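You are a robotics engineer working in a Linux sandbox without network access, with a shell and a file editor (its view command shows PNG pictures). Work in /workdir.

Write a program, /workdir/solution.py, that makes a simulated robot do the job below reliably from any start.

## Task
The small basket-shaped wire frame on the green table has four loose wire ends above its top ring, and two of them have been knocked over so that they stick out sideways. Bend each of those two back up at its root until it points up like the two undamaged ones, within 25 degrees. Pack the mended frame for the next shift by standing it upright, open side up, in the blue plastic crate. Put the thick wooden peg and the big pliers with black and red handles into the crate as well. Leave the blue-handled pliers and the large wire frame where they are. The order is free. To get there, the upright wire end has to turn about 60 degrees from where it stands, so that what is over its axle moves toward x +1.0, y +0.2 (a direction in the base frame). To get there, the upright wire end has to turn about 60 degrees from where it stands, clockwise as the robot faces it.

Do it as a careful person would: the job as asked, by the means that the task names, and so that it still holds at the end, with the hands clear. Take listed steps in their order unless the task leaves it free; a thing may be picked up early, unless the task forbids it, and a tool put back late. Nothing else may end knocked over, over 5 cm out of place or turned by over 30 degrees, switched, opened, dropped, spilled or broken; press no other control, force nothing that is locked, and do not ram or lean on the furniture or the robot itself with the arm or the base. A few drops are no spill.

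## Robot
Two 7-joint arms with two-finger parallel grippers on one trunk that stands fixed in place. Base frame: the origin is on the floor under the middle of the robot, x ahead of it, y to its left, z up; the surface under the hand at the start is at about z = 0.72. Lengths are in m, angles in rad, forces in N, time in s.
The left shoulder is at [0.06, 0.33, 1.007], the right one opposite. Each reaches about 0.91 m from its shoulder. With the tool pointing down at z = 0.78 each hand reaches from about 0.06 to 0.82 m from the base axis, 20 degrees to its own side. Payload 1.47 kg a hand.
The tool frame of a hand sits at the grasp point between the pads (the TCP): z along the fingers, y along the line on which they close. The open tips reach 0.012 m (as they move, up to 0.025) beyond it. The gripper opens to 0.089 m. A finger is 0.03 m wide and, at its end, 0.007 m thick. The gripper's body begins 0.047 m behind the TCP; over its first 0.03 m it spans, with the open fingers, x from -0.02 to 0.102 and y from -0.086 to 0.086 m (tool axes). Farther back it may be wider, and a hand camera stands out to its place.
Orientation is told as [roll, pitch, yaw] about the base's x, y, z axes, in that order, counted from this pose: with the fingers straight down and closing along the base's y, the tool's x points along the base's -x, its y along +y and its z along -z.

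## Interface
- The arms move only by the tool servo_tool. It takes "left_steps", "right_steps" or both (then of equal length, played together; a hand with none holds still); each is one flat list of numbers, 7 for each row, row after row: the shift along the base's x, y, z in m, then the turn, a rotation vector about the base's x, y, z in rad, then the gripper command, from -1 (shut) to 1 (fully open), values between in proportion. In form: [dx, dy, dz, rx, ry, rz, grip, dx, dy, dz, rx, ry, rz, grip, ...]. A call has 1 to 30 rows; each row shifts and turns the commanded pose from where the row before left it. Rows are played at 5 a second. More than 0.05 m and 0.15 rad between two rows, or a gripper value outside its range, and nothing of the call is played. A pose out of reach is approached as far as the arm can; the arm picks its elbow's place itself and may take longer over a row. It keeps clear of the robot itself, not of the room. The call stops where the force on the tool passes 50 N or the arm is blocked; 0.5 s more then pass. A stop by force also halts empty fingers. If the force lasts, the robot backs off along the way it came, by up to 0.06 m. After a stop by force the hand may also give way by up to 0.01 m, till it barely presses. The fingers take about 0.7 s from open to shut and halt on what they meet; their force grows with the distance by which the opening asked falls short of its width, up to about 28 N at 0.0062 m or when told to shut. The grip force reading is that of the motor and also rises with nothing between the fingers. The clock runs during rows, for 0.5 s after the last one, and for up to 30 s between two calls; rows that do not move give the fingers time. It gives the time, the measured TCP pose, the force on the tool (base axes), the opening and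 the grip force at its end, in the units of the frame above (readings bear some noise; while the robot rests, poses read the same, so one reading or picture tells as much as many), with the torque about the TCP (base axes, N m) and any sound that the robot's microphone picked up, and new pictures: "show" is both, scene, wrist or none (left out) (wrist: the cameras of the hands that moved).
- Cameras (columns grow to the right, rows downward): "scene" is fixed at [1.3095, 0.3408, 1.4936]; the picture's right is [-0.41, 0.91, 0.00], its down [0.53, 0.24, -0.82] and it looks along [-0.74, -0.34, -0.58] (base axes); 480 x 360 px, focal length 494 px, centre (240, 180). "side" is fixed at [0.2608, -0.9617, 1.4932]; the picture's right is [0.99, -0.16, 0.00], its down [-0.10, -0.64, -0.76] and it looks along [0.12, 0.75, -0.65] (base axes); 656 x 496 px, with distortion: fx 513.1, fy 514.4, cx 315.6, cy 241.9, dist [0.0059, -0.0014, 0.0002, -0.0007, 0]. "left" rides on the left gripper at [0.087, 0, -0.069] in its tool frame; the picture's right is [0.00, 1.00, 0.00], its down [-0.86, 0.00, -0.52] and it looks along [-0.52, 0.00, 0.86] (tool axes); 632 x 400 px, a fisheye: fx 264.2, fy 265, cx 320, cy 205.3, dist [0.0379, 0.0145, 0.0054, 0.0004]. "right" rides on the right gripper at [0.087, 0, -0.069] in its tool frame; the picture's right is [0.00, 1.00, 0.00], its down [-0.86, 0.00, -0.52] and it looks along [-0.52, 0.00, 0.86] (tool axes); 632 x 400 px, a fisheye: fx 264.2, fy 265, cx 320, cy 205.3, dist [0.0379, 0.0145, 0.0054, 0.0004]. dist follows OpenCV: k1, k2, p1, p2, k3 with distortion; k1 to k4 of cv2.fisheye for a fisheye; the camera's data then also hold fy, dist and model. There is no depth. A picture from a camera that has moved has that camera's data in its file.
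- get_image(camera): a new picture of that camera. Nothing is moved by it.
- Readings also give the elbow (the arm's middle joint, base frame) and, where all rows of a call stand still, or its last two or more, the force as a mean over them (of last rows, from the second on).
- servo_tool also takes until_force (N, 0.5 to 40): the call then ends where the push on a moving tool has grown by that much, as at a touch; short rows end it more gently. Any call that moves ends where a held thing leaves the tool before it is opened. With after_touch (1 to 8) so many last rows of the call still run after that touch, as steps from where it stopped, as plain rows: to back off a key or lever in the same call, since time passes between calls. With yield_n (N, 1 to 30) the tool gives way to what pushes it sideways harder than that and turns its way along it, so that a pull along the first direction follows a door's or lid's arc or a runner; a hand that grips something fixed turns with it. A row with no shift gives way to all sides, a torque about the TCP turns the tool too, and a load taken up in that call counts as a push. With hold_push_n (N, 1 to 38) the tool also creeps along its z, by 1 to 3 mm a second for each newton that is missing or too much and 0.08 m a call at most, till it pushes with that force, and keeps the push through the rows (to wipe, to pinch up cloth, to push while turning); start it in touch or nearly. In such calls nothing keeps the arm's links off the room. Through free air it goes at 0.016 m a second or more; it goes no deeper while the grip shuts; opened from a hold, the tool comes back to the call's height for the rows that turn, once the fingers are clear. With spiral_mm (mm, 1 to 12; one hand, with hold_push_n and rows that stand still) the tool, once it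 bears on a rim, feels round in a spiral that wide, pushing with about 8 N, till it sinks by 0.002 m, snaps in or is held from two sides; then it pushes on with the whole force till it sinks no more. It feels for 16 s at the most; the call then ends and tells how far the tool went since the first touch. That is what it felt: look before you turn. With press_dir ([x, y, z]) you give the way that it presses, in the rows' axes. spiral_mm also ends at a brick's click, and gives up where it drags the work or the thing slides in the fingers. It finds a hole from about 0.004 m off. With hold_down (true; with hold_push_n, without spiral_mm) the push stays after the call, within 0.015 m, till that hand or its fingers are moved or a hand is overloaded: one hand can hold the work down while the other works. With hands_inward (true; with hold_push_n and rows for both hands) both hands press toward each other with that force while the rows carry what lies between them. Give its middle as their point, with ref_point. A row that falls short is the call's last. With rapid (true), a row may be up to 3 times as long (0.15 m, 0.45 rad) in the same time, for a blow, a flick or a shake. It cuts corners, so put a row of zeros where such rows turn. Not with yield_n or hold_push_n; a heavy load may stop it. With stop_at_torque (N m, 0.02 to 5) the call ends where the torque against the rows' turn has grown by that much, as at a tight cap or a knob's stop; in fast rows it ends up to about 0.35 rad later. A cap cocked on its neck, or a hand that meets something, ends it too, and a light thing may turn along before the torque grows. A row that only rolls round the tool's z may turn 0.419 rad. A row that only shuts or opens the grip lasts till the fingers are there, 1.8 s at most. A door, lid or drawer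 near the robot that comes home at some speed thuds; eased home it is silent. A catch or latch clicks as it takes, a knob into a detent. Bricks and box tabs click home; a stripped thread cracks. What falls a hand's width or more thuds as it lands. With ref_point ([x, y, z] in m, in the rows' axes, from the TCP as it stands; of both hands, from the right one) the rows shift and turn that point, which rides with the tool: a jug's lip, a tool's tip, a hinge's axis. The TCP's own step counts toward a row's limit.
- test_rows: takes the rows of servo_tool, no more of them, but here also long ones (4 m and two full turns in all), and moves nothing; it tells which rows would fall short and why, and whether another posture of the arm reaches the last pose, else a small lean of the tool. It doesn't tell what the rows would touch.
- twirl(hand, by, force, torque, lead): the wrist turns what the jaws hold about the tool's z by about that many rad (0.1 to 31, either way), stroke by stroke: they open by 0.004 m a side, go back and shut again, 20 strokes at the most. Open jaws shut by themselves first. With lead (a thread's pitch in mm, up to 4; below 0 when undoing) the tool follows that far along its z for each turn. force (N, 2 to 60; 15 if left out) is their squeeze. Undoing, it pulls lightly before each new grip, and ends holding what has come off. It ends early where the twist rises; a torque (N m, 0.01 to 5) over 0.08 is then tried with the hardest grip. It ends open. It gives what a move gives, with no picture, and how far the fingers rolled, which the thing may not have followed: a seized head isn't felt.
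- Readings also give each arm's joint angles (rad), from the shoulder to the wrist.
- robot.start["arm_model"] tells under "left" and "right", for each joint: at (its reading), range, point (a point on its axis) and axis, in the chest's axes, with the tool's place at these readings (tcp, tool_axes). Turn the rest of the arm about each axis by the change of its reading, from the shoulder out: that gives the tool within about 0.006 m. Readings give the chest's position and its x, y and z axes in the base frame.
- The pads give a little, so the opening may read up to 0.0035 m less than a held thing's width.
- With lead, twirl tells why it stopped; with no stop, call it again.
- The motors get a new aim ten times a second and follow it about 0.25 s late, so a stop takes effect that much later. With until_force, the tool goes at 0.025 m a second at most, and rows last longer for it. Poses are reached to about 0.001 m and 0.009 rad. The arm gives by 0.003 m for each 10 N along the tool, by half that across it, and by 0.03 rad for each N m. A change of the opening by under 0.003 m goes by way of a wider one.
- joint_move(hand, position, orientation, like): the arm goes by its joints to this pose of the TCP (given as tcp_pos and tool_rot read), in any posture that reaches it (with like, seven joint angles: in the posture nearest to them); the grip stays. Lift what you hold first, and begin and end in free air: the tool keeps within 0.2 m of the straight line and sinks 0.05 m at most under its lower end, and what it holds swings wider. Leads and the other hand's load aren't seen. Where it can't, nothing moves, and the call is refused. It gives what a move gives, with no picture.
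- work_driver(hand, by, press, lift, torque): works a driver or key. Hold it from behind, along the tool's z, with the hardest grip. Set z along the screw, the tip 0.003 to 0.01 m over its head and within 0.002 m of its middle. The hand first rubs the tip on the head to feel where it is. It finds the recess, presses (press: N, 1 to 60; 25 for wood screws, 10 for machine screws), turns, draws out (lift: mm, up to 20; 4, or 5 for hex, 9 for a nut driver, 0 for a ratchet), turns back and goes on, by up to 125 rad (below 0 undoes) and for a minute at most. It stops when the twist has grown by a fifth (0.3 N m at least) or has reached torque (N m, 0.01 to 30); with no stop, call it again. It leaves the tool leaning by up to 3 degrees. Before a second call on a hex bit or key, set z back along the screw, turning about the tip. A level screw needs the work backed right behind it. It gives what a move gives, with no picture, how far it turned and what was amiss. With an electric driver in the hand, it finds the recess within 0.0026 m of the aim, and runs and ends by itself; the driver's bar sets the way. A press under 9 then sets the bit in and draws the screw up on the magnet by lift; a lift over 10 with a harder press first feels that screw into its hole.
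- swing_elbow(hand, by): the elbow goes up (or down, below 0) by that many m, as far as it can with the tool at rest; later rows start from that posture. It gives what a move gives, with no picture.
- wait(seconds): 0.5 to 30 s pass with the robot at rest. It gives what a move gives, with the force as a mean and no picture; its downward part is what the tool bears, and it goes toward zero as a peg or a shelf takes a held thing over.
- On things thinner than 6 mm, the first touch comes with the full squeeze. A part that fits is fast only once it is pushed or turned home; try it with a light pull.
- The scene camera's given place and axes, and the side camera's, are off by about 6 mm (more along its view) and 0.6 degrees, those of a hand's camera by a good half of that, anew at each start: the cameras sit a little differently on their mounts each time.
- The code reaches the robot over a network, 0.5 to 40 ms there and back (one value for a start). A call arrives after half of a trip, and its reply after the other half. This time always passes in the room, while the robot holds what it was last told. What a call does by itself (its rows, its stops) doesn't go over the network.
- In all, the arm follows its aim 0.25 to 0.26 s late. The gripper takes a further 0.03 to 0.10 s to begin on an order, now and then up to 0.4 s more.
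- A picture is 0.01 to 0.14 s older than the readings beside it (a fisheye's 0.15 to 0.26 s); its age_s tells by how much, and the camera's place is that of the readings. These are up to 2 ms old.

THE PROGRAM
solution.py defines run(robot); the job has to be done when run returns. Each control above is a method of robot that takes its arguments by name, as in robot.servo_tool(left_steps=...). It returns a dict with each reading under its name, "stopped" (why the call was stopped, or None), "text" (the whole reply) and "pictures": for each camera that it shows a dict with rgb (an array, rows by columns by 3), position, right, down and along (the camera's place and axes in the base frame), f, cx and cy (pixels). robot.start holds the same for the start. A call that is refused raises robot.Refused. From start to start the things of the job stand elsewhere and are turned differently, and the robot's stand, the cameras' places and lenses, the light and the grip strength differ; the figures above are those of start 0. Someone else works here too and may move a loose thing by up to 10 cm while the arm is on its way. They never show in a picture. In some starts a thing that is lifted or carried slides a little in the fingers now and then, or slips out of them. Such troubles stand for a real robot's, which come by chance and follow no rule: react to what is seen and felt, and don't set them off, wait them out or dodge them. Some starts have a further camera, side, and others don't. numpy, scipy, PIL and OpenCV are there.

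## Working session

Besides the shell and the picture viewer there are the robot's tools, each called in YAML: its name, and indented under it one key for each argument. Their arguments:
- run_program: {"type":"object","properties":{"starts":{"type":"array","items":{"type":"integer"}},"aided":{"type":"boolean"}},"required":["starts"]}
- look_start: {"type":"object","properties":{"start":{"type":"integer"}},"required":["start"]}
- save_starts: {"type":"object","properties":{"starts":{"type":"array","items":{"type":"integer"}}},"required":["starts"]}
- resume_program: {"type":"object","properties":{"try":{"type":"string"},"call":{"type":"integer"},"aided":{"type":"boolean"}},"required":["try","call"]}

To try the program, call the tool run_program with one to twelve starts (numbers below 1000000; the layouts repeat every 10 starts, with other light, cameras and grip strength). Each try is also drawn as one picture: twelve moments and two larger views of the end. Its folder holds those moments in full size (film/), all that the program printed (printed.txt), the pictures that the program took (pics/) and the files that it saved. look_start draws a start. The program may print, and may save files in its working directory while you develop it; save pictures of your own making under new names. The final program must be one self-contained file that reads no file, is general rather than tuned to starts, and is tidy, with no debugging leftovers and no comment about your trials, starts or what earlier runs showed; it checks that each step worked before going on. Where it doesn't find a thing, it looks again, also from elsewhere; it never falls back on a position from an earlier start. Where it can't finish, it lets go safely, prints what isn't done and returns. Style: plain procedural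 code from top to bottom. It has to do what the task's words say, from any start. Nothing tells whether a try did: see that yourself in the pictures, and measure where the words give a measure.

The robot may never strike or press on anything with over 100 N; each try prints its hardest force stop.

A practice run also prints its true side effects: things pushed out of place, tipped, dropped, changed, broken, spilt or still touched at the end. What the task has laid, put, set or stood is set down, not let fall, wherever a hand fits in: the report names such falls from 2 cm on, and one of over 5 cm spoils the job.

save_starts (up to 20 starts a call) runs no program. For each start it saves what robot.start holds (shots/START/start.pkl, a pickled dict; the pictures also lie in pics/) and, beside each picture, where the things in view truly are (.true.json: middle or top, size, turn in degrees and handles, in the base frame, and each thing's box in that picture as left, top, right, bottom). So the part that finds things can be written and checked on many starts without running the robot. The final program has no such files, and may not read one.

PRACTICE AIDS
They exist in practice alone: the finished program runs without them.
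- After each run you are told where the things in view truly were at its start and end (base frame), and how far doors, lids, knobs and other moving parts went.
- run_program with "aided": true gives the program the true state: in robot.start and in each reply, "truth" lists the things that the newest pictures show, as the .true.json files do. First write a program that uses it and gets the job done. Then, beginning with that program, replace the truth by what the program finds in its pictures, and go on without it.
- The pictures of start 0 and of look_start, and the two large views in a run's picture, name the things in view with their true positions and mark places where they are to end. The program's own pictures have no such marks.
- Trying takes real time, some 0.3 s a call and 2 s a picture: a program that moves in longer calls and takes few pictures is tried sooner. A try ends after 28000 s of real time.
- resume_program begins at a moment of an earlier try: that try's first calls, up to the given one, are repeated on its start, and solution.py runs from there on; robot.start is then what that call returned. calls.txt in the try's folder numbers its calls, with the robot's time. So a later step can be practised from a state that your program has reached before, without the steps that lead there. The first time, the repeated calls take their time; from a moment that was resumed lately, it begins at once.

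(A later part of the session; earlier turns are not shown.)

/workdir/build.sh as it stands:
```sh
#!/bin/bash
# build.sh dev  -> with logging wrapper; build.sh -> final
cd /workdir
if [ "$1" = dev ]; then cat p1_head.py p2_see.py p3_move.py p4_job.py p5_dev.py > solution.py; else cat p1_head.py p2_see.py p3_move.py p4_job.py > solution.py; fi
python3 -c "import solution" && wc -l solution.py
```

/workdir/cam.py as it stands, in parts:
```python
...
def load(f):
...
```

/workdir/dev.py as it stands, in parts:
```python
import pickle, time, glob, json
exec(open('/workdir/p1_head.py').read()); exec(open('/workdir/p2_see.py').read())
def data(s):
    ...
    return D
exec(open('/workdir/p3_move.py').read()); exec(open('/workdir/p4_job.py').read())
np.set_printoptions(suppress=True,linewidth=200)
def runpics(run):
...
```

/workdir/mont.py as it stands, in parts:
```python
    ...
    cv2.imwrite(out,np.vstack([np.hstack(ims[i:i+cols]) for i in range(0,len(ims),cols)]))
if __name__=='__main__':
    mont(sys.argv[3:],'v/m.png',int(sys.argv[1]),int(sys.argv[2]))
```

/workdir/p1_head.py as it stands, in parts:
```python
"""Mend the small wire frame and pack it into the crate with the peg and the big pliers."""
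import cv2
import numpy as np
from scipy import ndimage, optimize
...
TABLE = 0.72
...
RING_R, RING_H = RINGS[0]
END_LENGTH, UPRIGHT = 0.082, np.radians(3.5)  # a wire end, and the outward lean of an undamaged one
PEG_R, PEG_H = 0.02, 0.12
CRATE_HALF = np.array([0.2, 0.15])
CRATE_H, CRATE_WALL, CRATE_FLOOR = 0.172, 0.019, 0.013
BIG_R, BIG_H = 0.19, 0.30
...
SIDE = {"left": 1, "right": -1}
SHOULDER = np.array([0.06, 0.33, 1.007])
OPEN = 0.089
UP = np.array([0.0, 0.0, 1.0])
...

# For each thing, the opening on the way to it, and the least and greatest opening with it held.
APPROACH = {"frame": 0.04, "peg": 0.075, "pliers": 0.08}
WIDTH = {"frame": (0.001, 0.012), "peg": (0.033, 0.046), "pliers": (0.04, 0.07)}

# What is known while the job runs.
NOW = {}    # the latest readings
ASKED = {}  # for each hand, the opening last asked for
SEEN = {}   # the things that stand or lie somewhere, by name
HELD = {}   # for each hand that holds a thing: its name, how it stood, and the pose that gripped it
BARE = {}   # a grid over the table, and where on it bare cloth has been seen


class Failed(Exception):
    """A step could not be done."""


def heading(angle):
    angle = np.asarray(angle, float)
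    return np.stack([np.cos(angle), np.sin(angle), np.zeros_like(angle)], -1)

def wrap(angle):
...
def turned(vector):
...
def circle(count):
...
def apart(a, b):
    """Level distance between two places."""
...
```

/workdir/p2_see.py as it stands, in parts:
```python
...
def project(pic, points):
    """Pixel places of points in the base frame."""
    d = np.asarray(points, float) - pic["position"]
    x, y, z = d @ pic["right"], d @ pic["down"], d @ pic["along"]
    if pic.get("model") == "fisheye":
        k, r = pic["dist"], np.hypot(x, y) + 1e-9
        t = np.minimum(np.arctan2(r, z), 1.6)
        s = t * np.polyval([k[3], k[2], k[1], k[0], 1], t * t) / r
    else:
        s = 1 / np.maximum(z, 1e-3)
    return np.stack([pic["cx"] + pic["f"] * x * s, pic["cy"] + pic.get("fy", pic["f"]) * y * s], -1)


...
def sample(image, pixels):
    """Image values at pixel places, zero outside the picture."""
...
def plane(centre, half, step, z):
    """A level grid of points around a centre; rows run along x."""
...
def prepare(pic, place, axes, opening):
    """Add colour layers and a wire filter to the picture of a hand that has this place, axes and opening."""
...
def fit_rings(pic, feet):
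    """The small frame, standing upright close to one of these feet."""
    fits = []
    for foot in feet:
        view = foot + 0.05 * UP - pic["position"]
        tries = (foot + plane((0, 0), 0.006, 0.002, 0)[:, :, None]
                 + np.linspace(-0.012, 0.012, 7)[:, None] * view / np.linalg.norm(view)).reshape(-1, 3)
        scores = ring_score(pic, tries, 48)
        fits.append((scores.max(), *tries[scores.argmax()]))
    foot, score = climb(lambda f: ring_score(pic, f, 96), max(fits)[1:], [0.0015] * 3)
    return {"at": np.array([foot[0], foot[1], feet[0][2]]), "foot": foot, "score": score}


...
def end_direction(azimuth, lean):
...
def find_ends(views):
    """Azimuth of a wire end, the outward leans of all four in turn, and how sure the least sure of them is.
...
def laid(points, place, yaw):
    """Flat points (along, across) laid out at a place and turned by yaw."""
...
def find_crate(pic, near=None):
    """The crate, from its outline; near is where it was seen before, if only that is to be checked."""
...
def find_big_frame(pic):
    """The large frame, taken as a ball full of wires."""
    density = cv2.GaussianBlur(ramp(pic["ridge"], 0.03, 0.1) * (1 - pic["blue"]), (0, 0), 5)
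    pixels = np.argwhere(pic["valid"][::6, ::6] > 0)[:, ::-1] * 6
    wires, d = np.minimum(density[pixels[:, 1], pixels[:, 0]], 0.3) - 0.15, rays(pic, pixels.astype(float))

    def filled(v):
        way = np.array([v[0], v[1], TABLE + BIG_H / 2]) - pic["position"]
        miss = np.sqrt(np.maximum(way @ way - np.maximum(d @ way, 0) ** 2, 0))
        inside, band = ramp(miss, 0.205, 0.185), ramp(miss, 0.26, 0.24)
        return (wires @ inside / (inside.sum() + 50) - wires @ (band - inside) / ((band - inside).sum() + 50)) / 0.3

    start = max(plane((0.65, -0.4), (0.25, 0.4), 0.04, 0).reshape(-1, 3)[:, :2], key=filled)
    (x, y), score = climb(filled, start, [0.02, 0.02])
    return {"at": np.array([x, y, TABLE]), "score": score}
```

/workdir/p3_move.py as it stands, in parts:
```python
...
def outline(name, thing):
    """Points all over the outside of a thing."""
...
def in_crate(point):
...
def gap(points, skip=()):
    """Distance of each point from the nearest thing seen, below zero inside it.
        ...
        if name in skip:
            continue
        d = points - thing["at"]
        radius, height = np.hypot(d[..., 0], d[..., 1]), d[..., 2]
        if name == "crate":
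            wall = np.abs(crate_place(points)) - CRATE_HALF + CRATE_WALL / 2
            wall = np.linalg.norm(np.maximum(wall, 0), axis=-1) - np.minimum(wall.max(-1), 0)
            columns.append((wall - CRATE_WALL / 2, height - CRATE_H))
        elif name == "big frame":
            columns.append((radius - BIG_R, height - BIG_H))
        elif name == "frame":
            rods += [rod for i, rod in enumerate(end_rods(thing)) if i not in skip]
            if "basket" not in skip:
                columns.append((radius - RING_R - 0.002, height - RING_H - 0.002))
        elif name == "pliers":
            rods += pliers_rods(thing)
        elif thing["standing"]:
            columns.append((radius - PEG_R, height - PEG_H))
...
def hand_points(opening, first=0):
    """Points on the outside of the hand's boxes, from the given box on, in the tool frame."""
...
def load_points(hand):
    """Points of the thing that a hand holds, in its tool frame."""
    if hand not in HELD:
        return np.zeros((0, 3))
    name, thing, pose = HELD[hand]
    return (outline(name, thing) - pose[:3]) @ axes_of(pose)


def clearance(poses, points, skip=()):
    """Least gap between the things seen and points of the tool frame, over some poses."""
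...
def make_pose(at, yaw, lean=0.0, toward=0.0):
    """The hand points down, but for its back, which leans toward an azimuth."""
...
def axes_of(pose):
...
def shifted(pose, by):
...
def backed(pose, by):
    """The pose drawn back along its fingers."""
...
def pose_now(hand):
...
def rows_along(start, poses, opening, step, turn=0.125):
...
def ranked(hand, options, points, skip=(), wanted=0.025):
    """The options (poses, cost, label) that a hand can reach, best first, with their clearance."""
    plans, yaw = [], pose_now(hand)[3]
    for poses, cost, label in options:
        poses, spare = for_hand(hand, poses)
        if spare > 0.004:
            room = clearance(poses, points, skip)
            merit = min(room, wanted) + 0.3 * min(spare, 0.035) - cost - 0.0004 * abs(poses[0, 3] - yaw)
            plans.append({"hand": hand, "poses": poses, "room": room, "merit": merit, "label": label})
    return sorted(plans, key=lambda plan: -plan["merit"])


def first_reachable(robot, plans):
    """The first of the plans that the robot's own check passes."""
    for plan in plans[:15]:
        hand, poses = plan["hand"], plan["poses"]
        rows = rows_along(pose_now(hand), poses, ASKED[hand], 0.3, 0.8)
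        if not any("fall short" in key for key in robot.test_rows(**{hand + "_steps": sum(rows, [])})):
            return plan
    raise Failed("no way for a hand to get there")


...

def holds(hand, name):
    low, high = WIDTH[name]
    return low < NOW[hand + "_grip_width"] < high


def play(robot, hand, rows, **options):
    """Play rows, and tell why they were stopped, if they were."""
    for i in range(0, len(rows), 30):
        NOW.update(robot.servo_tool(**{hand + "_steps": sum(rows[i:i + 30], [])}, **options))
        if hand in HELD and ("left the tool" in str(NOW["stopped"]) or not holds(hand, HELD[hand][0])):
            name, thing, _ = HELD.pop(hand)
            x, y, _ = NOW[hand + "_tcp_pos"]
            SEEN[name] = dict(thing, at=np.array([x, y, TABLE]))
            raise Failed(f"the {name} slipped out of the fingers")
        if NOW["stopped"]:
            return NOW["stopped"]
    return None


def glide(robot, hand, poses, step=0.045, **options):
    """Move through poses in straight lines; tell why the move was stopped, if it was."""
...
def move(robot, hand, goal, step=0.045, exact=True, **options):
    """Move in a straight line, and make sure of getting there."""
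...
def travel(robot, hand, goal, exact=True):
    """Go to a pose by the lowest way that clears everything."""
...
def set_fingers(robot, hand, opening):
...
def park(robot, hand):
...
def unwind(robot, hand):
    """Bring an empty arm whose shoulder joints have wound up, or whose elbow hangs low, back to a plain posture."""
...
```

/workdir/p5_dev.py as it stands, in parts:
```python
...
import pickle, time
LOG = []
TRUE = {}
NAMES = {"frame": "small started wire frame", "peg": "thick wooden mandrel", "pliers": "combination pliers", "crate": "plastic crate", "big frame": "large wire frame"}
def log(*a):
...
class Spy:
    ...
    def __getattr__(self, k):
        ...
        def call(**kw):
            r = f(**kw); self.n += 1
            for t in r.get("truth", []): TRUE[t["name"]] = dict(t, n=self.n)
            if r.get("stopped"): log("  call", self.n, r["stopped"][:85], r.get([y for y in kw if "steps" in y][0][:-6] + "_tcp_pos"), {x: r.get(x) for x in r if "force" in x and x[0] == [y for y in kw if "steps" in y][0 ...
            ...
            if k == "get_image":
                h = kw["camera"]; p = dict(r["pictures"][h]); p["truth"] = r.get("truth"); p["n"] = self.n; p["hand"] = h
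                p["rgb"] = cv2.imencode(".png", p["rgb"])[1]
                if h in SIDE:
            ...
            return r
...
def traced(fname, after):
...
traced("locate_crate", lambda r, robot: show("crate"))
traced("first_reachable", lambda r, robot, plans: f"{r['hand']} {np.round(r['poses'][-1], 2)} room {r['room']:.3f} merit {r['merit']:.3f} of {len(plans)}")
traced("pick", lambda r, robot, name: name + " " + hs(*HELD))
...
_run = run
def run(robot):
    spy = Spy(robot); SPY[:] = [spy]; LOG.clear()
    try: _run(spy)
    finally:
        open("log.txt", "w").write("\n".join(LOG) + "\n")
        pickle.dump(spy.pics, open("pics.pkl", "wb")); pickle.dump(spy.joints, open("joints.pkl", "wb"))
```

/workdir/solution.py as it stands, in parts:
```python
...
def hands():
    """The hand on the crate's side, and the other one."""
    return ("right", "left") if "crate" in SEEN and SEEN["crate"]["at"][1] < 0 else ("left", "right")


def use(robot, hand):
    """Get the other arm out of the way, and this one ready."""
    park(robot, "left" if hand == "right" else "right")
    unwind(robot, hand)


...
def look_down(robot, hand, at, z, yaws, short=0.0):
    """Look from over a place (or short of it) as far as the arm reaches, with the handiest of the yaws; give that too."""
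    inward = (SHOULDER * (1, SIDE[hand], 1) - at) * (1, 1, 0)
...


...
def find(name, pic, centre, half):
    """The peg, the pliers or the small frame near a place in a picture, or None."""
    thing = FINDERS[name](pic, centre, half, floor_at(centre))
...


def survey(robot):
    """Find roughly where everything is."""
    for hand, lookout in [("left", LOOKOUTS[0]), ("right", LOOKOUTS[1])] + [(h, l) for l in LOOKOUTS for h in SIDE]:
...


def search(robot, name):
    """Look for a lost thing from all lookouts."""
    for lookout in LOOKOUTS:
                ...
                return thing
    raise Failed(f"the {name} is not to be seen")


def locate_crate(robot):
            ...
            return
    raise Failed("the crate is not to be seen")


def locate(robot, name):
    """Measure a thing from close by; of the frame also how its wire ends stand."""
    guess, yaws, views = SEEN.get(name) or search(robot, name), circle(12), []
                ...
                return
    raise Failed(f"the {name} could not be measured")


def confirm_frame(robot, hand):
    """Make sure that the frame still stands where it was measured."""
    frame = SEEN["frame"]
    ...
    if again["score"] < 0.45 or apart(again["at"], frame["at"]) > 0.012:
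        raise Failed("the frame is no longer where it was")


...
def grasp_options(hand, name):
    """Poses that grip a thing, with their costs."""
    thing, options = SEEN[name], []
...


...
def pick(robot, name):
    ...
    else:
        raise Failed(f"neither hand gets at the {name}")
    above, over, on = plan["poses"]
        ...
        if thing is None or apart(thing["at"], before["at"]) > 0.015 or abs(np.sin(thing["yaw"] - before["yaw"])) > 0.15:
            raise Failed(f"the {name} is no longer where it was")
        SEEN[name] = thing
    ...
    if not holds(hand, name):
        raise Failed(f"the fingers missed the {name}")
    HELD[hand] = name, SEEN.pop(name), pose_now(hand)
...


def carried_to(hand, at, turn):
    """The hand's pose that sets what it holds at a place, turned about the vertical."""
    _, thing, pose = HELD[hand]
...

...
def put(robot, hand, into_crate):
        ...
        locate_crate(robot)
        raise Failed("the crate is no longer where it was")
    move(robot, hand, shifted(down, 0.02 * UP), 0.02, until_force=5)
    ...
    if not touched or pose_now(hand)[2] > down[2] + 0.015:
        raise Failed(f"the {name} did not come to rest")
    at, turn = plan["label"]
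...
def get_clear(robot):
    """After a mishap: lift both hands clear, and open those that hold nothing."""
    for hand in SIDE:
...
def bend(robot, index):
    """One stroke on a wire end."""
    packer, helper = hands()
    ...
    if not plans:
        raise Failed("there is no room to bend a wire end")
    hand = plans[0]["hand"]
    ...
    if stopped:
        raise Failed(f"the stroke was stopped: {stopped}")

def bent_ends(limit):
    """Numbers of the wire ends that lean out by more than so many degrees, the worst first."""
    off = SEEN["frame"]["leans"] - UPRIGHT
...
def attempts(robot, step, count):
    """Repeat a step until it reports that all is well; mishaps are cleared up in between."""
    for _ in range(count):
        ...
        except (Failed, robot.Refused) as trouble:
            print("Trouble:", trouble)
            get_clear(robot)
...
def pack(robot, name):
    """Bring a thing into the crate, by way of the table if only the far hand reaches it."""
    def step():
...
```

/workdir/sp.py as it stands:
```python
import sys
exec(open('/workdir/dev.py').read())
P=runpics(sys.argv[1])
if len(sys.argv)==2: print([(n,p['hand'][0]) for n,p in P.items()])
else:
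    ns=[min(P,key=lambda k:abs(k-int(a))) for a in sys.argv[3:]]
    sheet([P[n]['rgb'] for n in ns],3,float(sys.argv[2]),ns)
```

View /workdir/v/m.png

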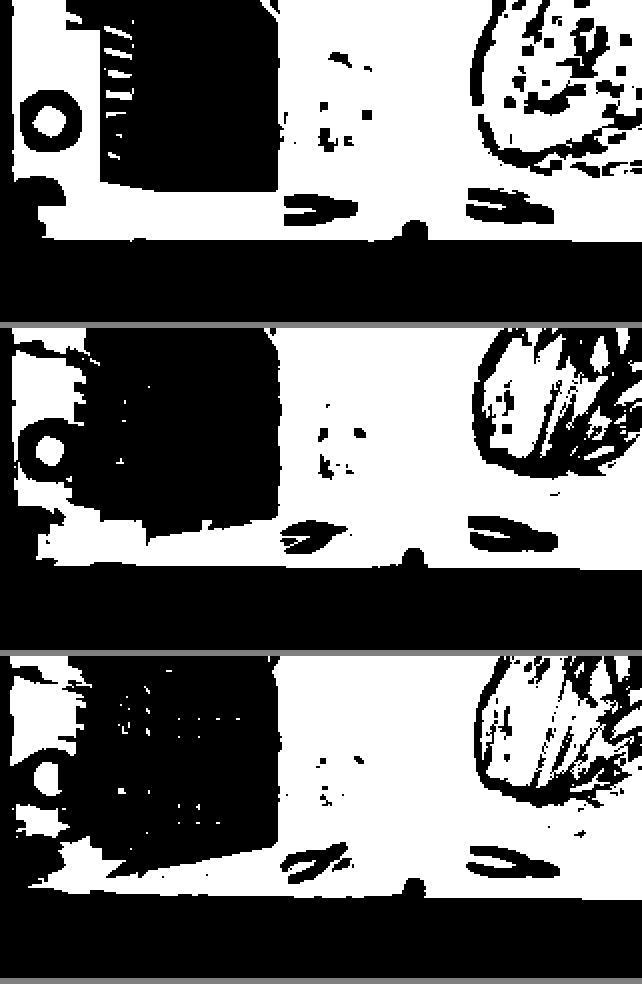

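```bash
cd /workdir && cat > t14.py <<'E'
exec(open('/workdir/dev.py').read())
P=runpics('010_start0')
for n,p in P.items():
    if n<100 or n>222: continue
    T={t['name']:t for t in p['truth']}
    print(n,p['hand'][0],np.round(p['pose'][0],3),*[(T[k]['centre'],T[k]['yaw']) if k in T else None for k in('small blue pliers','combination pliers')])
J=pickle.load(open('/workdir/runs/010_start0/joints.pkl','rb'))
for n,k,r in J:
    if 122<n<137: print(n,k,r['left_tcp_pos'],r['left_tool_rot'],r['left_grip_width'],r['left_ft_force'])
E
python3 t14.py; python3 sp.py 010_start0 0.6 122 126 136 139 142 149; sed -n 122,137p runs/010_start0/calls.txt | cut -c1-150
```

```text
105 r [ 0.411 -0.447  0.832] None ([0.402, -0.455, 0.816], -98.0)
110 r [ 0.478 -0.189  0.805] ([0.419, 0.0, 0.727], -85.0) ([0.479, -0.177, 0.789], 126.0)
122 l [ 0.471 -0.179  0.983] ([0.419, 0.0, 0.727], -85.0) ([0.476, -0.176, 0.728], 127.0)
126 l [ 0.512 -0.216  0.834] ([0.419, 0.0, 0.727], -85.0) ([0.476, -0.176, 0.728], 127.0)
136 l [ 0.455 -0.162  0.979] ([0.433, 0.009, 0.727], -61.0) ([0.474, -0.118, 0.728], 126.0)
139 l [ 0.468 -0.127  0.98 ] ([0.433, 0.009, 0.727], -61.0) ([0.474, -0.118, 0.728], 126.0)
142 l [ 0.48  -0.162  0.834] ([0.433, 0.009, 0.727], -61.0) ([0.474, -0.118, 0.728], 126.0)
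149 l [ 0.483 -0.166  0.835] ([0.433, 0.009, 0.727], -61.0) ([0.478, -0.146, 0.819], 124.0)
154 l [0.609 0.242 1.029] None ([0.616, 0.26, 1.012], 90.0)
163 l [0.604 0.257 0.981] None ([0.618, 0.261, 0.742], 90.0)
166 l [ 0.37  -0.241  0.98 ] ([0.433, 0.009, 0.727], -61.0) ([0.618, 0.261, 0.742], 90.0)
169 l [ 0.372 -0.244  0.902] ([0.433, 0.009, 0.727], -61.0) ([0.618, 0.261, 0.742], 90.0)
176 l [ 0.371 -0.239  0.901] ([0.433, 0.009, 0.727], -61.0) ([0.618, 0.261, 0.742], 90.0)
181 l [0.687 0.297 1.024] None ([0.618, 0.261, 0.742], 90.0)
190 l [0.686 0.296 0.978] None ([0.618, 0.261, 0.742], 90.0)
193 l [ 0.564 -0.064  0.984] ([0.433, 0.009, 0.727], -61.0) ([0.618, 0.261, 0.742], 90.0)
196 l [ 0.607 -0.032  0.98 ] ([0.433, 0.009, 0.727], -61.0) ([0.618, 0.261, 0.742], 90.0)
199 l [ 0.569 -0.008  0.907] None ([0.618, 0.261, 0.742], 90.0)
206 l [ 0.571 -0.009  0.905] ([0.433, 0.009, 0.727], -61.0) ([0.618, 0.261, 0.742], 90.0)
209 l [ 0.403 -0.079  0.875] ([0.433, 0.009, 0.727], -61.0) ([0.618, 0.261, 0.742], 90.0)
218 l [ 0.487 -0.128  0.98 ] ([0.433, 0.009, 0.727], -61.0) ([0.618, 0.261, 0.742], 90.0)
221 l [ 0.49  -0.13   0.981] ([0.433, 0.009, 0.727], -61.0) ([0.618, 0.261, 0.742], 90.0)
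124 servo_tool [0.506, -0.2164, 0.8285] [0.0, -0.009, 2.215] 0.0892 [-0.9, -0.2, -0.3]
125 servo_tool [0.5118, -0.2155, 0.8344] [0.002, 0.0, 2.215] 0.0892 [-0.1, 1.1, 0.0]
127 servo_tool [0.5119, -0.2155, 0.8345] [0.0, 0.002, 2.215] 0.0804 [0.1, -0.4, 0.3]
128 servo_tool [0.4794, -0.1933, 0.7702] [0.0, 0.002, 2.215] 0.0804 [0.2, -0.1, 0.4]
129 servo_tool [0.4815, -0.1948, 0.7462] [0.0, 0.002, 2.215] 0.0804 [-1.0, -0.1, 0.2]
130 servo_tool [0.4807, -0.1946, 0.7463] [0.001, 0.002, 2.22] 0.0173 [0.4, 0.6, 0.3]
131 servo_tool [0.4807, -0.1946, 0.7463] [0.001, 0.002, 2.22] 0.0472 [-0.1, 0.8, 0.1]
132 servo_tool [0.4814, -0.1941, 0.9493] [0.001, 0.0, 2.22] 0.0472 [-0.8, -0.2, 0.2]
133 servo_tool [0.4814, -0.1943, 0.9501] [0.001, 0.002, 2.22] 0.089 [0.2, 0.7, -0.6]
135 servo_tool [0.455, -0.1623, 0.9786] [0.0, 0.003, 2.093] 0.089 [0.2, 0.7, 0.7]
122 198.6 s get_image
123 199.1 s test_rows
124 201.0 s servo_tool
125 201.7 s servo_tool
126 201.7 s get_image
127 203.0 s servo_tool
128 206.4 s servo_tool
129 208.9 s servo_tool
130 210.2 s servo_tool
131 211.3 s servo_tool
132 214.1 s servo_tool
133 215.2 s servo_tool
134 215.4 s test_rows
135 216.4 s servo_tool
136 216.4 s get_image
137 217.0 s test_rows
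```

View /workdir/v/m.png

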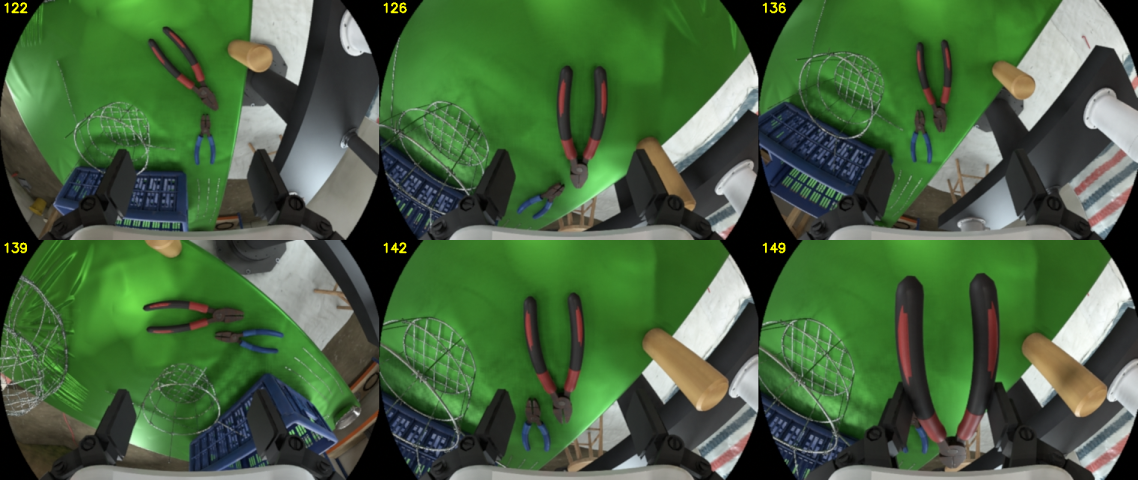

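```bash
cd /workdir
mkdir -p bak && cp p?_*.py bak/ && python3 - <<'E'
import re
def sub(f,a,b,c=1):
    s=open(f).read(); assert s.count(a)>=1,(f,a); open(f,'w').write(s.replace(a,b) if c==0 else s.replace(a,b,c))
sub('p1_head.py','''# For each thing, the opening on the way to it, and the least and greatest opening with it held.
APPROACH = {"frame": 0.04, "peg": 0.075, "pliers": 0.08}
WIDTH = {"frame": (0.001, 0.012), "peg": (0.033, 0.046), "pliers": (0.04, 0.07)}
''','''# For each grip, the opening on the way to it, and the least and greatest opening once it holds.
GRIPS = {"ring": (0.04, 0.001, 0.012), "peg": (0.075, 0.033, 0.046),
         "both handles": (0.08, 0.052, 0.07), "one handle": (0.036, 0.011, 0.024)}
''')
sub('p1_head.py','''HELD = {}   # for each hand that holds a thing: its name, how it stood, and the pose that gripped it
BARE = {}   # a grid over the table, and where on it bare cloth has been seen
''','''HELD = {}   # for each hand that holds a thing: its name, how it stood, the pose that gripped it, the opening
CLOTH = {}  # a grid over the table, and the pictures' votes for bare cloth at each of its points
''')
sub('p1_head.py','''    """A step could not be done."""
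''','''    """A step could not be done."""


class Lost(Failed):
    """A thing is not to be seen from anywhere."""
''')
sub('p2_see.py','''return {"at": np.array([x, y, TABLE]), "score": score}''','''return {"at": np.array([x, y, TABLE]), "radius": BIG_R, "score": score}''')
sub('p3_move.py','radius - BIG_R, height','radius - thing["radius"], height')
sub('p3_move.py','name, thing, pose = HELD[hand]','name, thing, pose, _ = HELD[hand]')
sub('p3_move.py','''def holds(hand, name):
    low, high = WIDTH[name]
    return low < NOW[hand + "_grip_width"] < high


''','')
sub('p3_move.py','''        if hand in HELD and ("left the tool" in str(NOW["stopped"]) or not holds(hand, HELD[hand][0])):
            name, thing, _ = HELD.pop(hand)
''','''        if hand in HELD and ("left the tool" in str(NOW["stopped"]) or NOW[hand + "_grip_width"] < 0.3 * HELD[hand][3]):
            name, thing, *_ = HELD.pop(hand)
''')
E
cat > p4_job.py <<'E'


# ---------------------------------------------------------------- looking

FINDERS = {"frame": find_rings, "peg": find_peg, "pliers": find_pliers}
ENOUGH = {"crate": 0.9, "big frame": 0.35, "frame": 0.6, "peg": 0.7, "pliers": 0.62}
MIDDLE, EXTENT, CELL = np.array([0.55, 0.0, TABLE]), np.array([0.4, 0.8]), 0.005
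# Where a hand looks out from: x, y to its own side, z, yaw to its own side.
LOOKOUTS = ((0.5, 0.0, 1.12, 0.0), (0.42, 0.42, 1.15, 0.5), (0.45, 0.2, 1.15, 1.57), (0.32, 0.5, 1.15, 2.2),
            (0.64, 0.15, 1.1, 0.3), (0.3, 0.05, 1.1, 0.0))


def hands():
    """The hand on the crate's side, and the other one."""
    return ("right", "left") if "crate" in SEEN and SEEN["crate"]["at"][1] < 0 else ("left", "right")


def use(robot, hand):
    """Get the other arm out of the way, and this one ready."""
    park(robot, "left" if hand == "right" else "right")
    unwind(robot, hand)


def look(robot, hand):
    """Take a picture with a hand's camera; one with a clear view of the table votes on where the cloth is bare."""
    pose = pose_now(hand)
    pic = robot.get_image(camera=hand)["pictures"][hand]
    pic = prepare(pic, pose[:3], axes_of(pose), NOW[hand + "_grip_width"])
    if hand in HELD:
        if HELD[hand][0] != "frame":
            load = project(pic, pose[:3] + load_points(hand) @ axes_of(pose).T)
            cv2.fillConvexPoly(pic["valid"], cv2.convexHull(load.astype(np.int32)), 0)
    elif pose[2] > 0.96 and not in_crate(pose[:3]):
        pixels = project(pic, CLOTH["grid"])
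        green, shown = (ndimage.minimum_filter(sample(pic[layer], pixels), 5) > 0.5 for layer in ("green", "valid"))
        CLOTH["votes"] += (green - 0.3 * shown) / np.sum((CLOTH["grid"] - pic["position"]) ** 2, -1)
    return pic


def look_out(robot, hand, lookout):
    x, y, z, yaw = lookout
    use(robot, hand)
    travel(robot, hand, make_pose((x, SIDE[hand] * y, z), SIDE[hand] * yaw), exact=False)
    return look(robot, hand)


def look_down(robot, hand, at, z, yaws, short=0.0):
    """Look from over a place (or short of it) as far as the arm reaches, with the handiest of the yaws; give that too."""
    inward = (SHOULDER * (1, SIDE[hand], 1) - at) * (1, 1, 0)
    inward /= np.linalg.norm(inward)
    options = [([make_pose((at[0], at[1], z + rise) + pull * inward - short * heading(yaw), yaw)], 0.1 * (pull + rise), None)
               for yaw in yaws for pull in np.arange(0, 0.3, 0.03) for rise in (0, 0.04, 0.1)]
    pose = first_reachable(robot, ranked(hand, options, hand_points(OPEN), wanted=0.04))["poses"][0]
    travel(robot, hand, pose, exact=False)
    return look(robot, hand), pose[3]


def floor_at(point):
    return TABLE + CRATE_FLOOR * in_crate(point)


def find(name, pic, centre, half):
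    """The peg, the pliers or the small frame near a place in a picture, or None."""
    thing = FINDERS[name](pic, centre, half, floor_at(centre))
    if thing["score"] > 0.3 and floor_at(thing["at"]) != thing["at"][2]:
        thing = FINDERS[name](pic, thing["at"], 0.04, floor_at(thing["at"]))
    if thing["score"] < ENOUGH[name]:
        return None
    if name == "frame":
        thing["yaw"], thing["leans"], thing["sure"] = find_ends([(pic, thing["foot"])])
    return thing


def survey(robot):
    """Find roughly where everything is."""
    for hand, lookout in [("left", LOOKOUTS[0]), ("right", LOOKOUTS[1])] + [(h, l) for l in LOOKOUTS for h in SIDE]:
        pic = look_out(robot, hand, lookout)
        found = {name: find(name, pic, MIDDLE, EXTENT) for name in FINDERS if name not in SEEN}
        if "crate" not in SEEN:
            found["crate"] = find_crate(pic)
        elif "big frame" not in SEEN and hand == hands()[1]:
            found["big frame"] = find_big_frame(pic)
        SEEN.update({name: thing for name, thing in found.items() if thing and thing["score"] >= ENOUGH[name]})
        if len(SEEN) == len(ENOUGH):
            break
    if "crate" not in SEEN:
        raise Lost("the crate is not to be seen")
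    locate_crate(robot)
    for name in ("frame", "peg"):
        if name in SEEN:
            locate(robot, name)
    return True


def search(robot, name):
    """Look for a lost thing from all lookouts."""
    for hand in hands():
        for lookout in LOOKOUTS:
            thing = find(name, look_out(robot, hand, lookout), MIDDLE, EXTENT)
            if thing:
                return thing
    raise Lost(f"the {name} is not to be seen")


def locate_crate(robot):
    hand = hands()[0]
    use(robot, hand)
    for yaws in ([np.pi / 2, -np.pi / 2], [0.5, -0.5]):
        crate = find_crate(look_down(robot, hand, SEEN["crate"]["at"], 1.1, SEEN["crate"]["yaw"] + np.array(yaws))[0])
        if crate["score"] >= ENOUGH["crate"]:
            SEEN["crate"] = crate
            return
    raise Failed("the crate could not be measured")


def locate(robot, name):
    """Measure a thing from close by; of the frame also how its wire ends stand."""
    guess, yaws, views = SEEN.get(name) or search(robot, name), circle(12), []
    for attempt in range(7):
        packer, helper = hands()
        near = in_crate(guess["at"]) or apart(guess["at"], SHOULDER * (1, SIDE[packer], 1)) < 0.76
        hand = packer if near else helper
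        use(robot, hand)
        if name == "frame" and not views:
            yaws = guess["yaw"] + np.pi / 4 + circle(4)
        pic, yaw = look_down(robot, hand, guess["at"], 0.98, yaws, 0.05 if name == "frame" else 0.0)
        thing = find(name, pic, guess["at"], 0.2)
        yaws = yaw + np.array([np.pi / 2, -np.pi / 2])
        if thing is None:
            if attempt % 2:
                guess, views = search(robot, name), []
            continue
        moved = apart(thing["at"], guess["at"])
        guess = SEEN[name] = thing
        if moved > (0.015 if views else 0.05):
            views = []
        elif name != "frame":
            return
        else:
            views.append((pic, thing["foot"]))
            thing["at"][:2] = np.mean([foot[:2] for _, foot in views], 0)
            thing["yaw"], thing["leans"], thing["sure"] = find_ends(views)
            if len(views) > 1 and thing["sure"] > 0.1:
                return
    raise Failed(f"the {name} could not be measured")


def confirm_frame(robot, hand):
    """Make sure that the frame still stands where it was measured."""
    frame = SEEN["frame"]
    again = fit_rings(look(robot, hand), [frame["at"]])
    if again["score"] < 0.45 or apart(again["at"], frame["at"]) > 0.012:
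        raise Failed("the frame is no longer where it was")


# ---------------------------------------------------------------- picking up

def grasp_options(hand, grip, thing):
    """Poses that grip a thing, with their costs."""
    at, yaw = thing["at"], thing["yaw"]
    if grip == "ring":
        return [(make_pose(at + (RING_R - 0.001) * heading(azimuth) + (RING_H - 0.004) * UP,
                           azimuth + side * np.pi / 2, np.radians(8), azimuth), 0)
                for azimuth in yaw + np.pi / 4 + circle(4) for side in (-1, 1)]
    if grip == "both handles":   # at the centre of mass
        return [(make_pose(laid([-0.011, 0], at + 0.023 * UP, yaw), yaw + flip), 0.001 * flip) for flip in (0, np.pi)]
    if grip == "one handle":
        return [(make_pose(laid([-0.016, side * 0.022], at + 0.026 * UP, yaw), yaw - side * 0.12 + flip), 0.001 * flip)
                for side in (-1, 1) for flip in (0, np.pi)]
    if thing["standing"]:
        leans = np.radians([0, -12] if hand == hands()[0] else [0, 15, -15, 30, -30])
        return [(make_pose(at + 0.092 * UP, turn, lean, turn), 0.025 * abs(lean)) for turn in circle(16) for lean in leans]
    return [(make_pose(at + 0.028 * UP, yaw + flip), 0) for flip in (0, np.pi)]


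def plan_grasp(robot, name):
    """The best way to grip a thing, with the hand on the crate's side if that has room for it.

    Its poses are above the thing, just over it and on it; its label is the grip.
    """
    grips = {"frame": ["ring"], "peg": ["peg"], "pliers": ["both handles", "one handle"]}[name]
    skip = ("basket",) if name == "frame" else (name,)
    for least, hand, grip in itertools.product((0.015, 0.005, -0.01), hands(), grips):
        options = [([shifted(pose, 0.09 * UP), shifted(pose, 0.03 * UP), pose], cost, grip)
                   for pose, cost in grasp_options(hand, grip, SEEN[name])]
        plans = [plan for plan in ranked(hand, options, hand_points(GRIPS[grip][0]), skip) if plan["room"] > least]
        if plans:
            use(robot, hand)
            plan = first_reachable(robot, plans, needed=False)
            if plan:
                above = plan["poses"][0]
                asides = [([shifted(above, 0.03 * heading(a))], 0.005, None) for a in circle(12)] + [([above], 0, None)]
                plan["poses"][0] = ranked(hand, asides, hand_points(OPEN), skip, wanted=0.02)[0]["poses"][0]
                return plan
    raise Failed(f"neither hand gets at the {name}")


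def pick(robot, name):
    """Pick a thing up."""
    plan = plan_grasp(robot, name)
    hand, (above, over, on), (opening, least, most) = plan["hand"], plan["poses"], GRIPS[plan["label"]]
    travel(robot, hand, above)
    if name == "frame":
        confirm_frame(robot, hand)
    else:
        thing, before = find(name, look(robot, hand), SEEN[name]["at"], 0.14), SEEN[name]
        if thing is None or apart(thing["at"], before["at"]) > 0.015 or abs(np.sin(thing["yaw"] - before["yaw"])) > 0.15:
            raise Failed(f"the {name} is no longer where it was")
        SEEN[name] = thing
        over, on = (shifted(pose, thing["at"] - before["at"]) for pose in (over, on))
    set_fingers(robot, hand, opening)
    if glide(robot, hand, [over], until_force=6) or glide(robot, hand, [on], 0.003, until_force=5):
        if pose_now(hand)[2] > on[2] + 0.005:
            if clearance(on, hand_points(opening), set(SEEN) - {"big frame"}) < 0.03:
                SEEN["big frame"]["radius"] += 0.015
            raise Failed(f"the hand met something on its way to the {name}")
        glide(robot, hand, [shifted(pose_now(hand), 0.003 * UP)])
    look(robot, hand)
    width = set_fingers(robot, hand, 0.0)
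    if not least < width < most:
        raise Failed(f"the fingers missed the {name}")
    CLOTH["votes"][gap(CLOTH["grid"], set(SEEN) - {name}) < 0.02] = 1
    HELD[hand] = name, SEEN.pop(name), pose_now(hand), width
    move(robot, hand, over, 0.01, exact=False)
    move(robot, hand, above, 0.02, exact=False)
    look(robot, hand)


# ---------------------------------------------------------------- putting down

def carried_to(hand, at, turn):
    """The hand's pose that sets what it holds at a place, turned about the vertical."""
    _, thing, pose, _ = HELD[hand]
    spin = turned(turn * UP)
    return np.array([*(at + spin @ (pose[:3] - thing["at"])), pose[3] + turn, *(spin[:2, :2] @ pose[4:])])


def crate_spots(hand):
    """Places in the crate, turns and costs: peg at the near end, frame at the far end, pliers across between them."""
    name, thing, pose, _ = HELD[hand]
    crate = SEEN["crate"]
    if name == "pliers":
        places, best = plane((-0.06, 0), (0.03, 0.012), 0.006, 0), -0.06
        turns = crate["yaw"] - thing["yaw"] + np.array([np.pi / 2, -np.pi / 2])
    elif name == "frame":
        places, best, turns = plane((0.03, 0), (0.06, 0.03), 0.01, 0), 0.075, crate["yaw"] - pose[3] + circle(8)
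    elif thing["standing"]:
        places, best, turns = plane((-0.07, 0), (0.07, 0.09), 0.01, 0), -0.13, crate["yaw"] - pose[3] + circle(4)
    else:
        places, best = plane((-0.05, 0), (0.06, 0.06), 0.01, 0), -0.11
        turns = crate["yaw"] - thing["yaw"] + circle(4)
    return [(laid((u, v), crate["at"] + CRATE_FLOOR * UP, crate["yaw"]), turn, 0.4 * abs(u - best) + 0.02 * abs(v))
            for u, v, _ in places.reshape(-1, 3) for turn in turns]


def bare_room():
    """For each point of the table's grid, how far the cloth is bare around it."""
    parts, _ = ndimage.label(CLOTH["votes"] <= 0)
    bare = (parts == 0) | (np.bincount(parts.ravel()) < 80)[parts]
    return ndimage.distance_transform_edt(np.pad(bare, 1))[1:-1, 1:-1] * CELL


def table_spots(name, thing):
    """Free places on the table that the hand on the crate's side reaches, with turns and costs, best first."""
    room, shoulder = bare_room(), SHOULDER * (1, SIDE[hands()[0]], 1)
    places = CLOTH["grid"][::4, ::4][room[::4, ::4] > 0.03]
    beyond = np.linalg.norm((places - shoulder)[:, :2], axis=1) - (0.72 if name == "frame" else 0.7)
    places, beyond, spots = places[beyond < 0], beyond[beyond < 0], []
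    for turn in wrap(circle(18)) if name != "peg" or not thing["standing"] else [0.0]:
        points = places[:, None] + (outline(name, thing) - thing["at"])[::2] @ turned(turn * UP).T
        cells = (points[:, points[0, :, 2] < TABLE + 0.06] - CLOTH["grid"][0, 0])[..., :2] / CELL
        free = ndimage.map_coordinates(room, np.moveaxis(cells, -1, 0), order=0).min(1)
        clear = gap(points, (name,)).min(1)
        costs = (0.5 * np.maximum(0.1 - free, 0) + 0.5 * np.maximum(0.08 - clear, 0) + 0.2 * np.maximum(beyond + 0.04, 0)
                 + 0.02 * np.linalg.norm(places - thing["at"], axis=1) + 0.002 * abs(turn))
        spots += [(at, turn, cost) for at, cost, fits in zip(places, costs, np.minimum(free, clear) > 0.012) if fits]
    return sorted(spots, key=lambda spot: spot[2])


def put(robot, hand, spots):
    """Set what a hand holds down at the best of some spots, and draw the hand back."""
    name, thing, _, width = HELD[hand]
    release = min(width + (0.03 if name == "frame" else 0.018), OPEN)
    options = []
    for at, turn, cost in spots:
        pose = carried_to(hand, at, turn)
        height = CRATE_H + 0.025 if in_crate(at) else 0.06
        options.append(([shifted(pose, height * UP), pose], cost, (at, turn)))
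    plans = ranked(hand, options, np.vstack([hand_points(release), load_points(hand)]))
    plan = first_reachable(robot, [plan for plan in plans if plan["room"] > 0])
    (above, down), (at, turn) = plan["poses"], plan["label"]
    travel(robot, hand, above)
    pic = look(robot, hand)
    if in_crate(at) and find_crate(pic, SEEN["crate"])["score"] < 0.8:
        locate_crate(robot)
        raise Failed("the crate is no longer where it was")
    move(robot, hand, shifted(down, 0.03 * UP), 0.02, exact=False, until_force=5)
    if not glide(robot, hand, [shifted(down, -0.02 * UP)], 0.002, until_force=3):
        raise Failed(f"the {name} did not come to rest")
    del HELD[hand]
    SEEN[name] = dict(thing, at=at, yaw=thing["yaw"] + turn)
    set_fingers(robot, hand, release)
    move(robot, hand, shifted(pose_now(hand), 0.04 * UP), 0.015, exact=False)
    move(robot, hand, shifted(down, max(above[2] - down[2], 0.11) * UP), exact=False)
    set_fingers(robot, hand, OPEN)


def put_aside(robot):
    """Set what is held down on the table."""
    for hand, (name, thing, *_) in list(HELD.items()):
        put(robot, hand, table_spots(name, thing)[:400])


def get_clear(robot):
    """After a mishap: lift both hands clear, and open those that hold nothing."""
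    for hand in SIDE:
        if hand not in HELD and ASKED[hand] < 0.035:
            set_fingers(robot, hand, min(NOW[hand + "_grip_width"] + 0.025, OPEN))
        pose = pose_now(hand)
        if pose[2] < 0.95:
            glide(robot, hand, [shifted(pose, (0.95 - pose[2]) * UP)], 0.02)
        if hand not in HELD and ASKED[hand] < OPEN:
            set_fingers(robot, hand, OPEN)


# ---------------------------------------------------------------- bending

def stroke_plans(hand, index, shares=(1.0, 0.6)):
    """Ways to pinch a wire end from both sides and swing it up about its root, by one of these shares of the way.

    The poses are those before, during and after the stroke.
    """
    frame = SEEN["frame"]
    azimuth, lean = frame["yaw"] + index * np.pi / 2, frame["leans"][index]
    root = frame["at"] + RING_R * heading(azimuth) + RING_H * UP
    options = []
    for share, across, flip in itertools.product(shares, np.radians(np.arange(8, 80, 10)), (0, np.pi)):
        swing = share * (lean - UPRIGHT) + GIVE
        steepest = max(abs(lean - across), abs(lean - across - swing))
        if steepest < np.radians(44):
            poses = [make_pose(root + 0.038 * end_direction(azimuth, a), azimuth + flip, a - across, azimuth)
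                     for a in np.linspace(lean, lean - swing, int(swing / 0.135) + 2)]
            cost = 0.04 * (1 - share) + 0.006 * (steepest + across) + 0.003 * (hand != hands()[0])
            options.append(([backed(poses[0], 0.075), *poses, backed(poses[-1], 0.075)], cost, None))
    return ranked(hand, options, hand_points(0.036, first=4), (index,), wanted=0.02)


def easy_to_bend(indices, room, spare):
    """Whether each of these wire ends can be bent up in one stroke, with so much room and reach to spare."""
    return all(any(plan["room"] > room and plan["spare"] > spare for hand in hands() for plan in stroke_plans(hand, index, [1.0]))
               for index in indices)


def bending_spots(indices):
    """The best spots on the table where the frame's bent ends are easy to get at."""
    frame, spots = SEEN["frame"], []
    for at, turn, cost in table_spots("frame", frame)[:400]:
        SEEN["frame"] = dict(frame, at=at, yaw=frame["yaw"] + turn)
        if easy_to_bend(indices, 0.018, 0.02):
            spots.append((at, turn, cost))
            if len(spots) == 25:
                break
    SEEN["frame"] = frame
    return spots


def bend(robot, index):
    """One stroke on a wire end."""
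    plans = max(([plan for plan in stroke_plans(hand, index) if plan["room"] > 0.003] for hand in hands()),
                key=lambda plans: plans[0]["merit"] if plans else -1)
    if not plans:
        raise Failed("there is no room to bend a wire end")
    hand = plans[0]["hand"]
    use(robot, hand)
    before, start, *arc, _ = first_reachable(robot, plans)["poses"]
    travel(robot, hand, before)
    confirm_frame(robot, hand)
    set_fingers(robot, hand, 0.036)
    move(robot, hand, start, until_force=6)
    look(robot, hand)
    set_fingers(robot, hand, 0.0)
    stopped = play(robot, hand, rows_along(pose_now(hand), arc, 0.0, 0.045, 0.149))
    set_fingers(robot, hand, 0.036)
    move(robot, hand, backed(pose_now(hand), 0.075), 0.025, exact=False)
    set_fingers(robot, hand, OPEN)
    if stopped:
        raise Failed(f"the stroke was stopped: {stopped}")


def bent_ends(limit):
    """Numbers of the wire ends that lean out by more than so many degrees, the worst first."""
    off = SEEN["frame"]["leans"] - UPRIGHT
    return [int(i) for i in np.argsort(-off) if off[i] > np.radians(limit)]


# ---------------------------------------------------------------- the job

def attempts(robot, step, count):
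    """Repeat a step until it reports that all is well; mishaps are cleared up in between."""
    for _ in range(count):
        try:
            if step():
                return True
        except (Failed, robot.Refused) as trouble:
            print("Trouble:", trouble)
            with contextlib.suppress(Failed, robot.Refused):
                get_clear(robot)
            if isinstance(trouble, Lost):
                break
    return False


def pack(robot, name):
    """Bring a thing into the crate, by way of the table if only the far hand reaches it."""
    def step():
        if not HELD:
            locate(robot, name)
            if in_crate(SEEN[name]["at"]):
                return True
            pick(robot, name)
        packer = hands()[0]
        if packer in HELD and HELD[packer][0] == name:
            put(robot, packer, crate_spots(packer))
        else:
            put_aside(robot)
    return attempts(robot, step, 10)


def mend(robot):
    """Bend the wire ends up; the frame is first moved to a freer place where the hands lack room."""
    done = []

    def step():
        put_aside(robot)
        locate(robot, "frame")
        bent = bent_ends(10 if done.count("stroke") < 5 else 18)
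        if not bent:
            return True
        spots = done.count("move") < 3 and not easy_to_bend(bent, 0.01, 0.004) and bending_spots(bent)
        if spots:
            pick(robot, "frame")
            done.append("move")
            put(robot, *HELD, spots)
        else:
            bend(robot, bent[0])
            done.append("stroke")
    return attempts(robot, step, 14)


def run(robot):
    for store in (NOW, ASKED, SEEN, HELD, CLOTH):
        store.clear()
    NOW.update(robot.start)
    ASKED.update(left=OPEN, right=OPEN)
    CLOTH["grid"] = plane(MIDDLE, EXTENT, CELL, TABLE)
    CLOTH["votes"] = np.zeros(CLOTH["grid"].shape[:2])
    attempts(robot, lambda: survey(robot), 2)
    print(pack(robot, "pliers"), pack(robot, "peg"), mend(robot), pack(robot, "frame"))
    park(robot, "left")
E
python3 - <<'E'
def sub(f,a,b,c=1):
    s=open(f).read(); assert s.count(a)>=1,(f,a); open(f,'w').write(s.replace(a,b) if c==0 else s.replace(a,b,c))
sub('p1_head.py','import cv2\n','import contextlib\nimport itertools\n\nimport cv2\n')
sub('p1_head.py','PEG_R, PEG_H','GIVE = np.radians(9)  # how far the fingers swing before a wire end follows\nPEG_R, PEG_H')
sub('p3_move.py','''"room": room, "merit"''','''"room": room, "spare": spare, "merit"''')
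sub('p3_move.py','def first_reachable(robot, plans):','def first_reachable(robot, plans, needed=True):')
sub('p3_move.py','''    raise Failed("no way for a hand to get there")''','''    if needed:
        raise Failed("no way for a hand to get there")
    return None''')
sub('p5_dev.py','''traced("first_reachable", lambda r, robot, plans: f"{r['hand']} {np.round(r['poses'][-1], 2)} room {r['room']:.3f} merit {r['merit']:.3f} of {len(plans)}")''',
'''traced("first_reachable", lambda r, robot, plans, **k: r and f"{r['hand']} {np.round(r['poses'][-1], 2)} room {r['room']:.3f} merit {r['merit']:.3f} of {len(plans)}")
traced("plan_grasp", lambda r, robot, name: f"{r['hand']} {r['label']} {np.round(r['poses'][-1], 2)} room {r['room']:.3f}")
traced("bending_spots", lambda r, i: f"{len(r)} {r[:1]}")''')
sub('p5_dev.py','''            r = f(**kw); self.n += 1
''','''            if NOW.get("time", 0) - self.r.start["time"] > CAP: raise SystemExit("time cap")
            r = f(**kw); self.n += 1
''')
sub('p5_dev.py','LOG = []\n','LOG = []\nCAP = 900\n')
sub('p5_dev.py','''    try: _run(spy)
''','''    try: _run(spy)
    except SystemExit as e: log(e); print(e)
''')
E
./build.sh dev
cat > t15.py <<'E'
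exec(open('/workdir/dev.py').read())
import sys
D=data(20); print(D.keys(), [(p['tag'],np.round(p['pose'][0],2)) for p in D['pics']])
E
python3 t15.py
```

```text
1203 solution.py
dict_keys(['pics', 'T', 'start']) [('survey', array([ 0.42, -0.42,  1.15])), ('survey', array([ 0.5 , -0.  ,  1.12])), ('crate', array([0.63, 0.26, 1.1 ])), ('crate', array([0.68, 0.26, 1.08])), ('frame', array([0.58, 0.03, 0.98])), ('frame', array([ 0.56, -0.11,  0.97])), ('frame', array([ 0.61, -0.05,  0.97])), ('frame', array([0.59, 0.  , 0.97])), ('peg', array([ 0.36, -0.23,  0.97])), ('peg', array([ 0.36, -0.23,  0.9 ])), ('pliers', array([ 0.39, -0.47,  0.95])), ('pliers', array([ 0.39, -0.47,  0.83]))]
```

```bash
cd /workdir && cat > t15.py <<'E'
exec(open('/workdir/dev.py').read())
import sys
class Fake:
    def test_rows(s,**k): return {}
def use(*a): pass
def setup(s):
    D=data(s)
    for st in (NOW,ASKED,SEEN,HELD,CLOTH): st.clear()
    NOW.update(D['start']); ASKED.update(left=OPEN,right=OPEN)
    CLOTH["grid"] = plane(MIDDLE, EXTENT, CELL, TABLE); CLOTH["votes"] = np.zeros(CLOTH["grid"].shape[:2])
    P=D['pics']; tag=lambda t:[p for p in P if p['tag']==t]
    SEEN['crate']=find_crate(tag('crate')[0]); SEEN['big frame']=find_big_frame(P[0])
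    for n in FINDERS:
        p=tag(n)[0]; SEEN[n]=find(n,p,np.array([*p['pose'][0][:2],TABLE]),0.25)
    f=SEEN['frame']; f['yaw'],f['leans'],f['sure']=find_ends([(p,fit_rings(p,[f['at']])['foot']) for p in tag('frame')[:2]])
    for pic in P[:2]+tag('frame')[:2]+tag('peg')[:1]+tag('pliers')[:1]:
        pixels = project(pic, CLOTH["grid"])
        green, shown = (ndimage.minimum_filter(sample(pic[layer], pixels), 5) > 0.5 for layer in ("green", "valid"))
        CLOTH["votes"] += (green - 0.3 * shown) / np.sum((CLOTH["grid"] - pic["position"]) ** 2, -1)
if __name__=='__main__':
  ims=[]
  for s in range(20,30):
    setup(s)
    im=np.repeat((np.minimum(bare_room()/0.01,1)*160).astype(np.uint8)[...,None],3,-1); im=cv2.resize(im,None,fx=2,fy=2,interpolation=0)
    def draw(pts,c):
        for q in pts: cv2.circle(im,tuple(np.round((q-CLOTH['grid'][0,0])[[1,0]]/CELL*2).astype(int)),1,c,-1)
    for n in FINDERS: draw(outline(n,SEEN[n]),(255,255,255))
    msg=f'L{s%10}'
    for n in ('pliers','peg'):
        pl=plan_grasp(Fake(),n); msg+=f" | {n} {pl['hand']} {pl['label']} room {pl['room']:.3f}"
        CLOTH["votes"][gap(CLOTH["grid"], set(SEEN) - {n}) < 0.02] = 1
        th=SEEN.pop(n)
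        if pl['hand']=='right':
            t=time.time(); sp=table_spots(n,th); at,turn,c=sp[0]; msg+=f" relay {np.round(at[:2],2)} c {c:.3f} ({time.time()-t:.1f}s)"
            draw(outline(n,dict(th,at=at,yaw=th['yaw']+turn)),(0,0,255))
    b=bent_ends(10); f=SEEN['frame']; t=time.time()
    msg+=f" | easy {easy_to_bend(b,0.01,0.004)}"
    sp=bending_spots(b); msg+=f" spots {len(sp)} ({time.time()-t:.1f}s)"
    if sp:
        at,turn,c=sp[0]; msg+=f" d {np.round(at-f['at'],2)[:2]} turn {np.degrees(turn):.0f} c {c:.3f}"
        SEEN['frame']=dict(f,at=at,yaw=f['yaw']+turn); draw(outline('frame',SEEN['frame']),(0,255,255))
        for i in b: msg+=' '+'/'.join(f"{(stroke_plans(h,i) or [{'merit':-1}])[0]['merit']:.3f}" for h in hands())
    print(msg); ims.append(im[::-1,::-1][:260,170:])
  cv2.imwrite('v/m.png',np.vstack([np.hstack(ims[i:i+2]) for i in range(0,10,2)]))
E
python3 t15.py
```

```text
Traceback (most recent call last):
  File "/workdir/t15.py", line 30, in <module>
    pl=plan_grasp(Fake(),n); msg+=f" | {n} {pl['hand']} {pl['label']} room {pl['room']:.3f}"
  File "<string>", line 186, in plan_grasp
  File "<string>", line 161, in ranked
  File "<string>", line 123, in pose_now
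KeyError: 'left_tool_rot'
```

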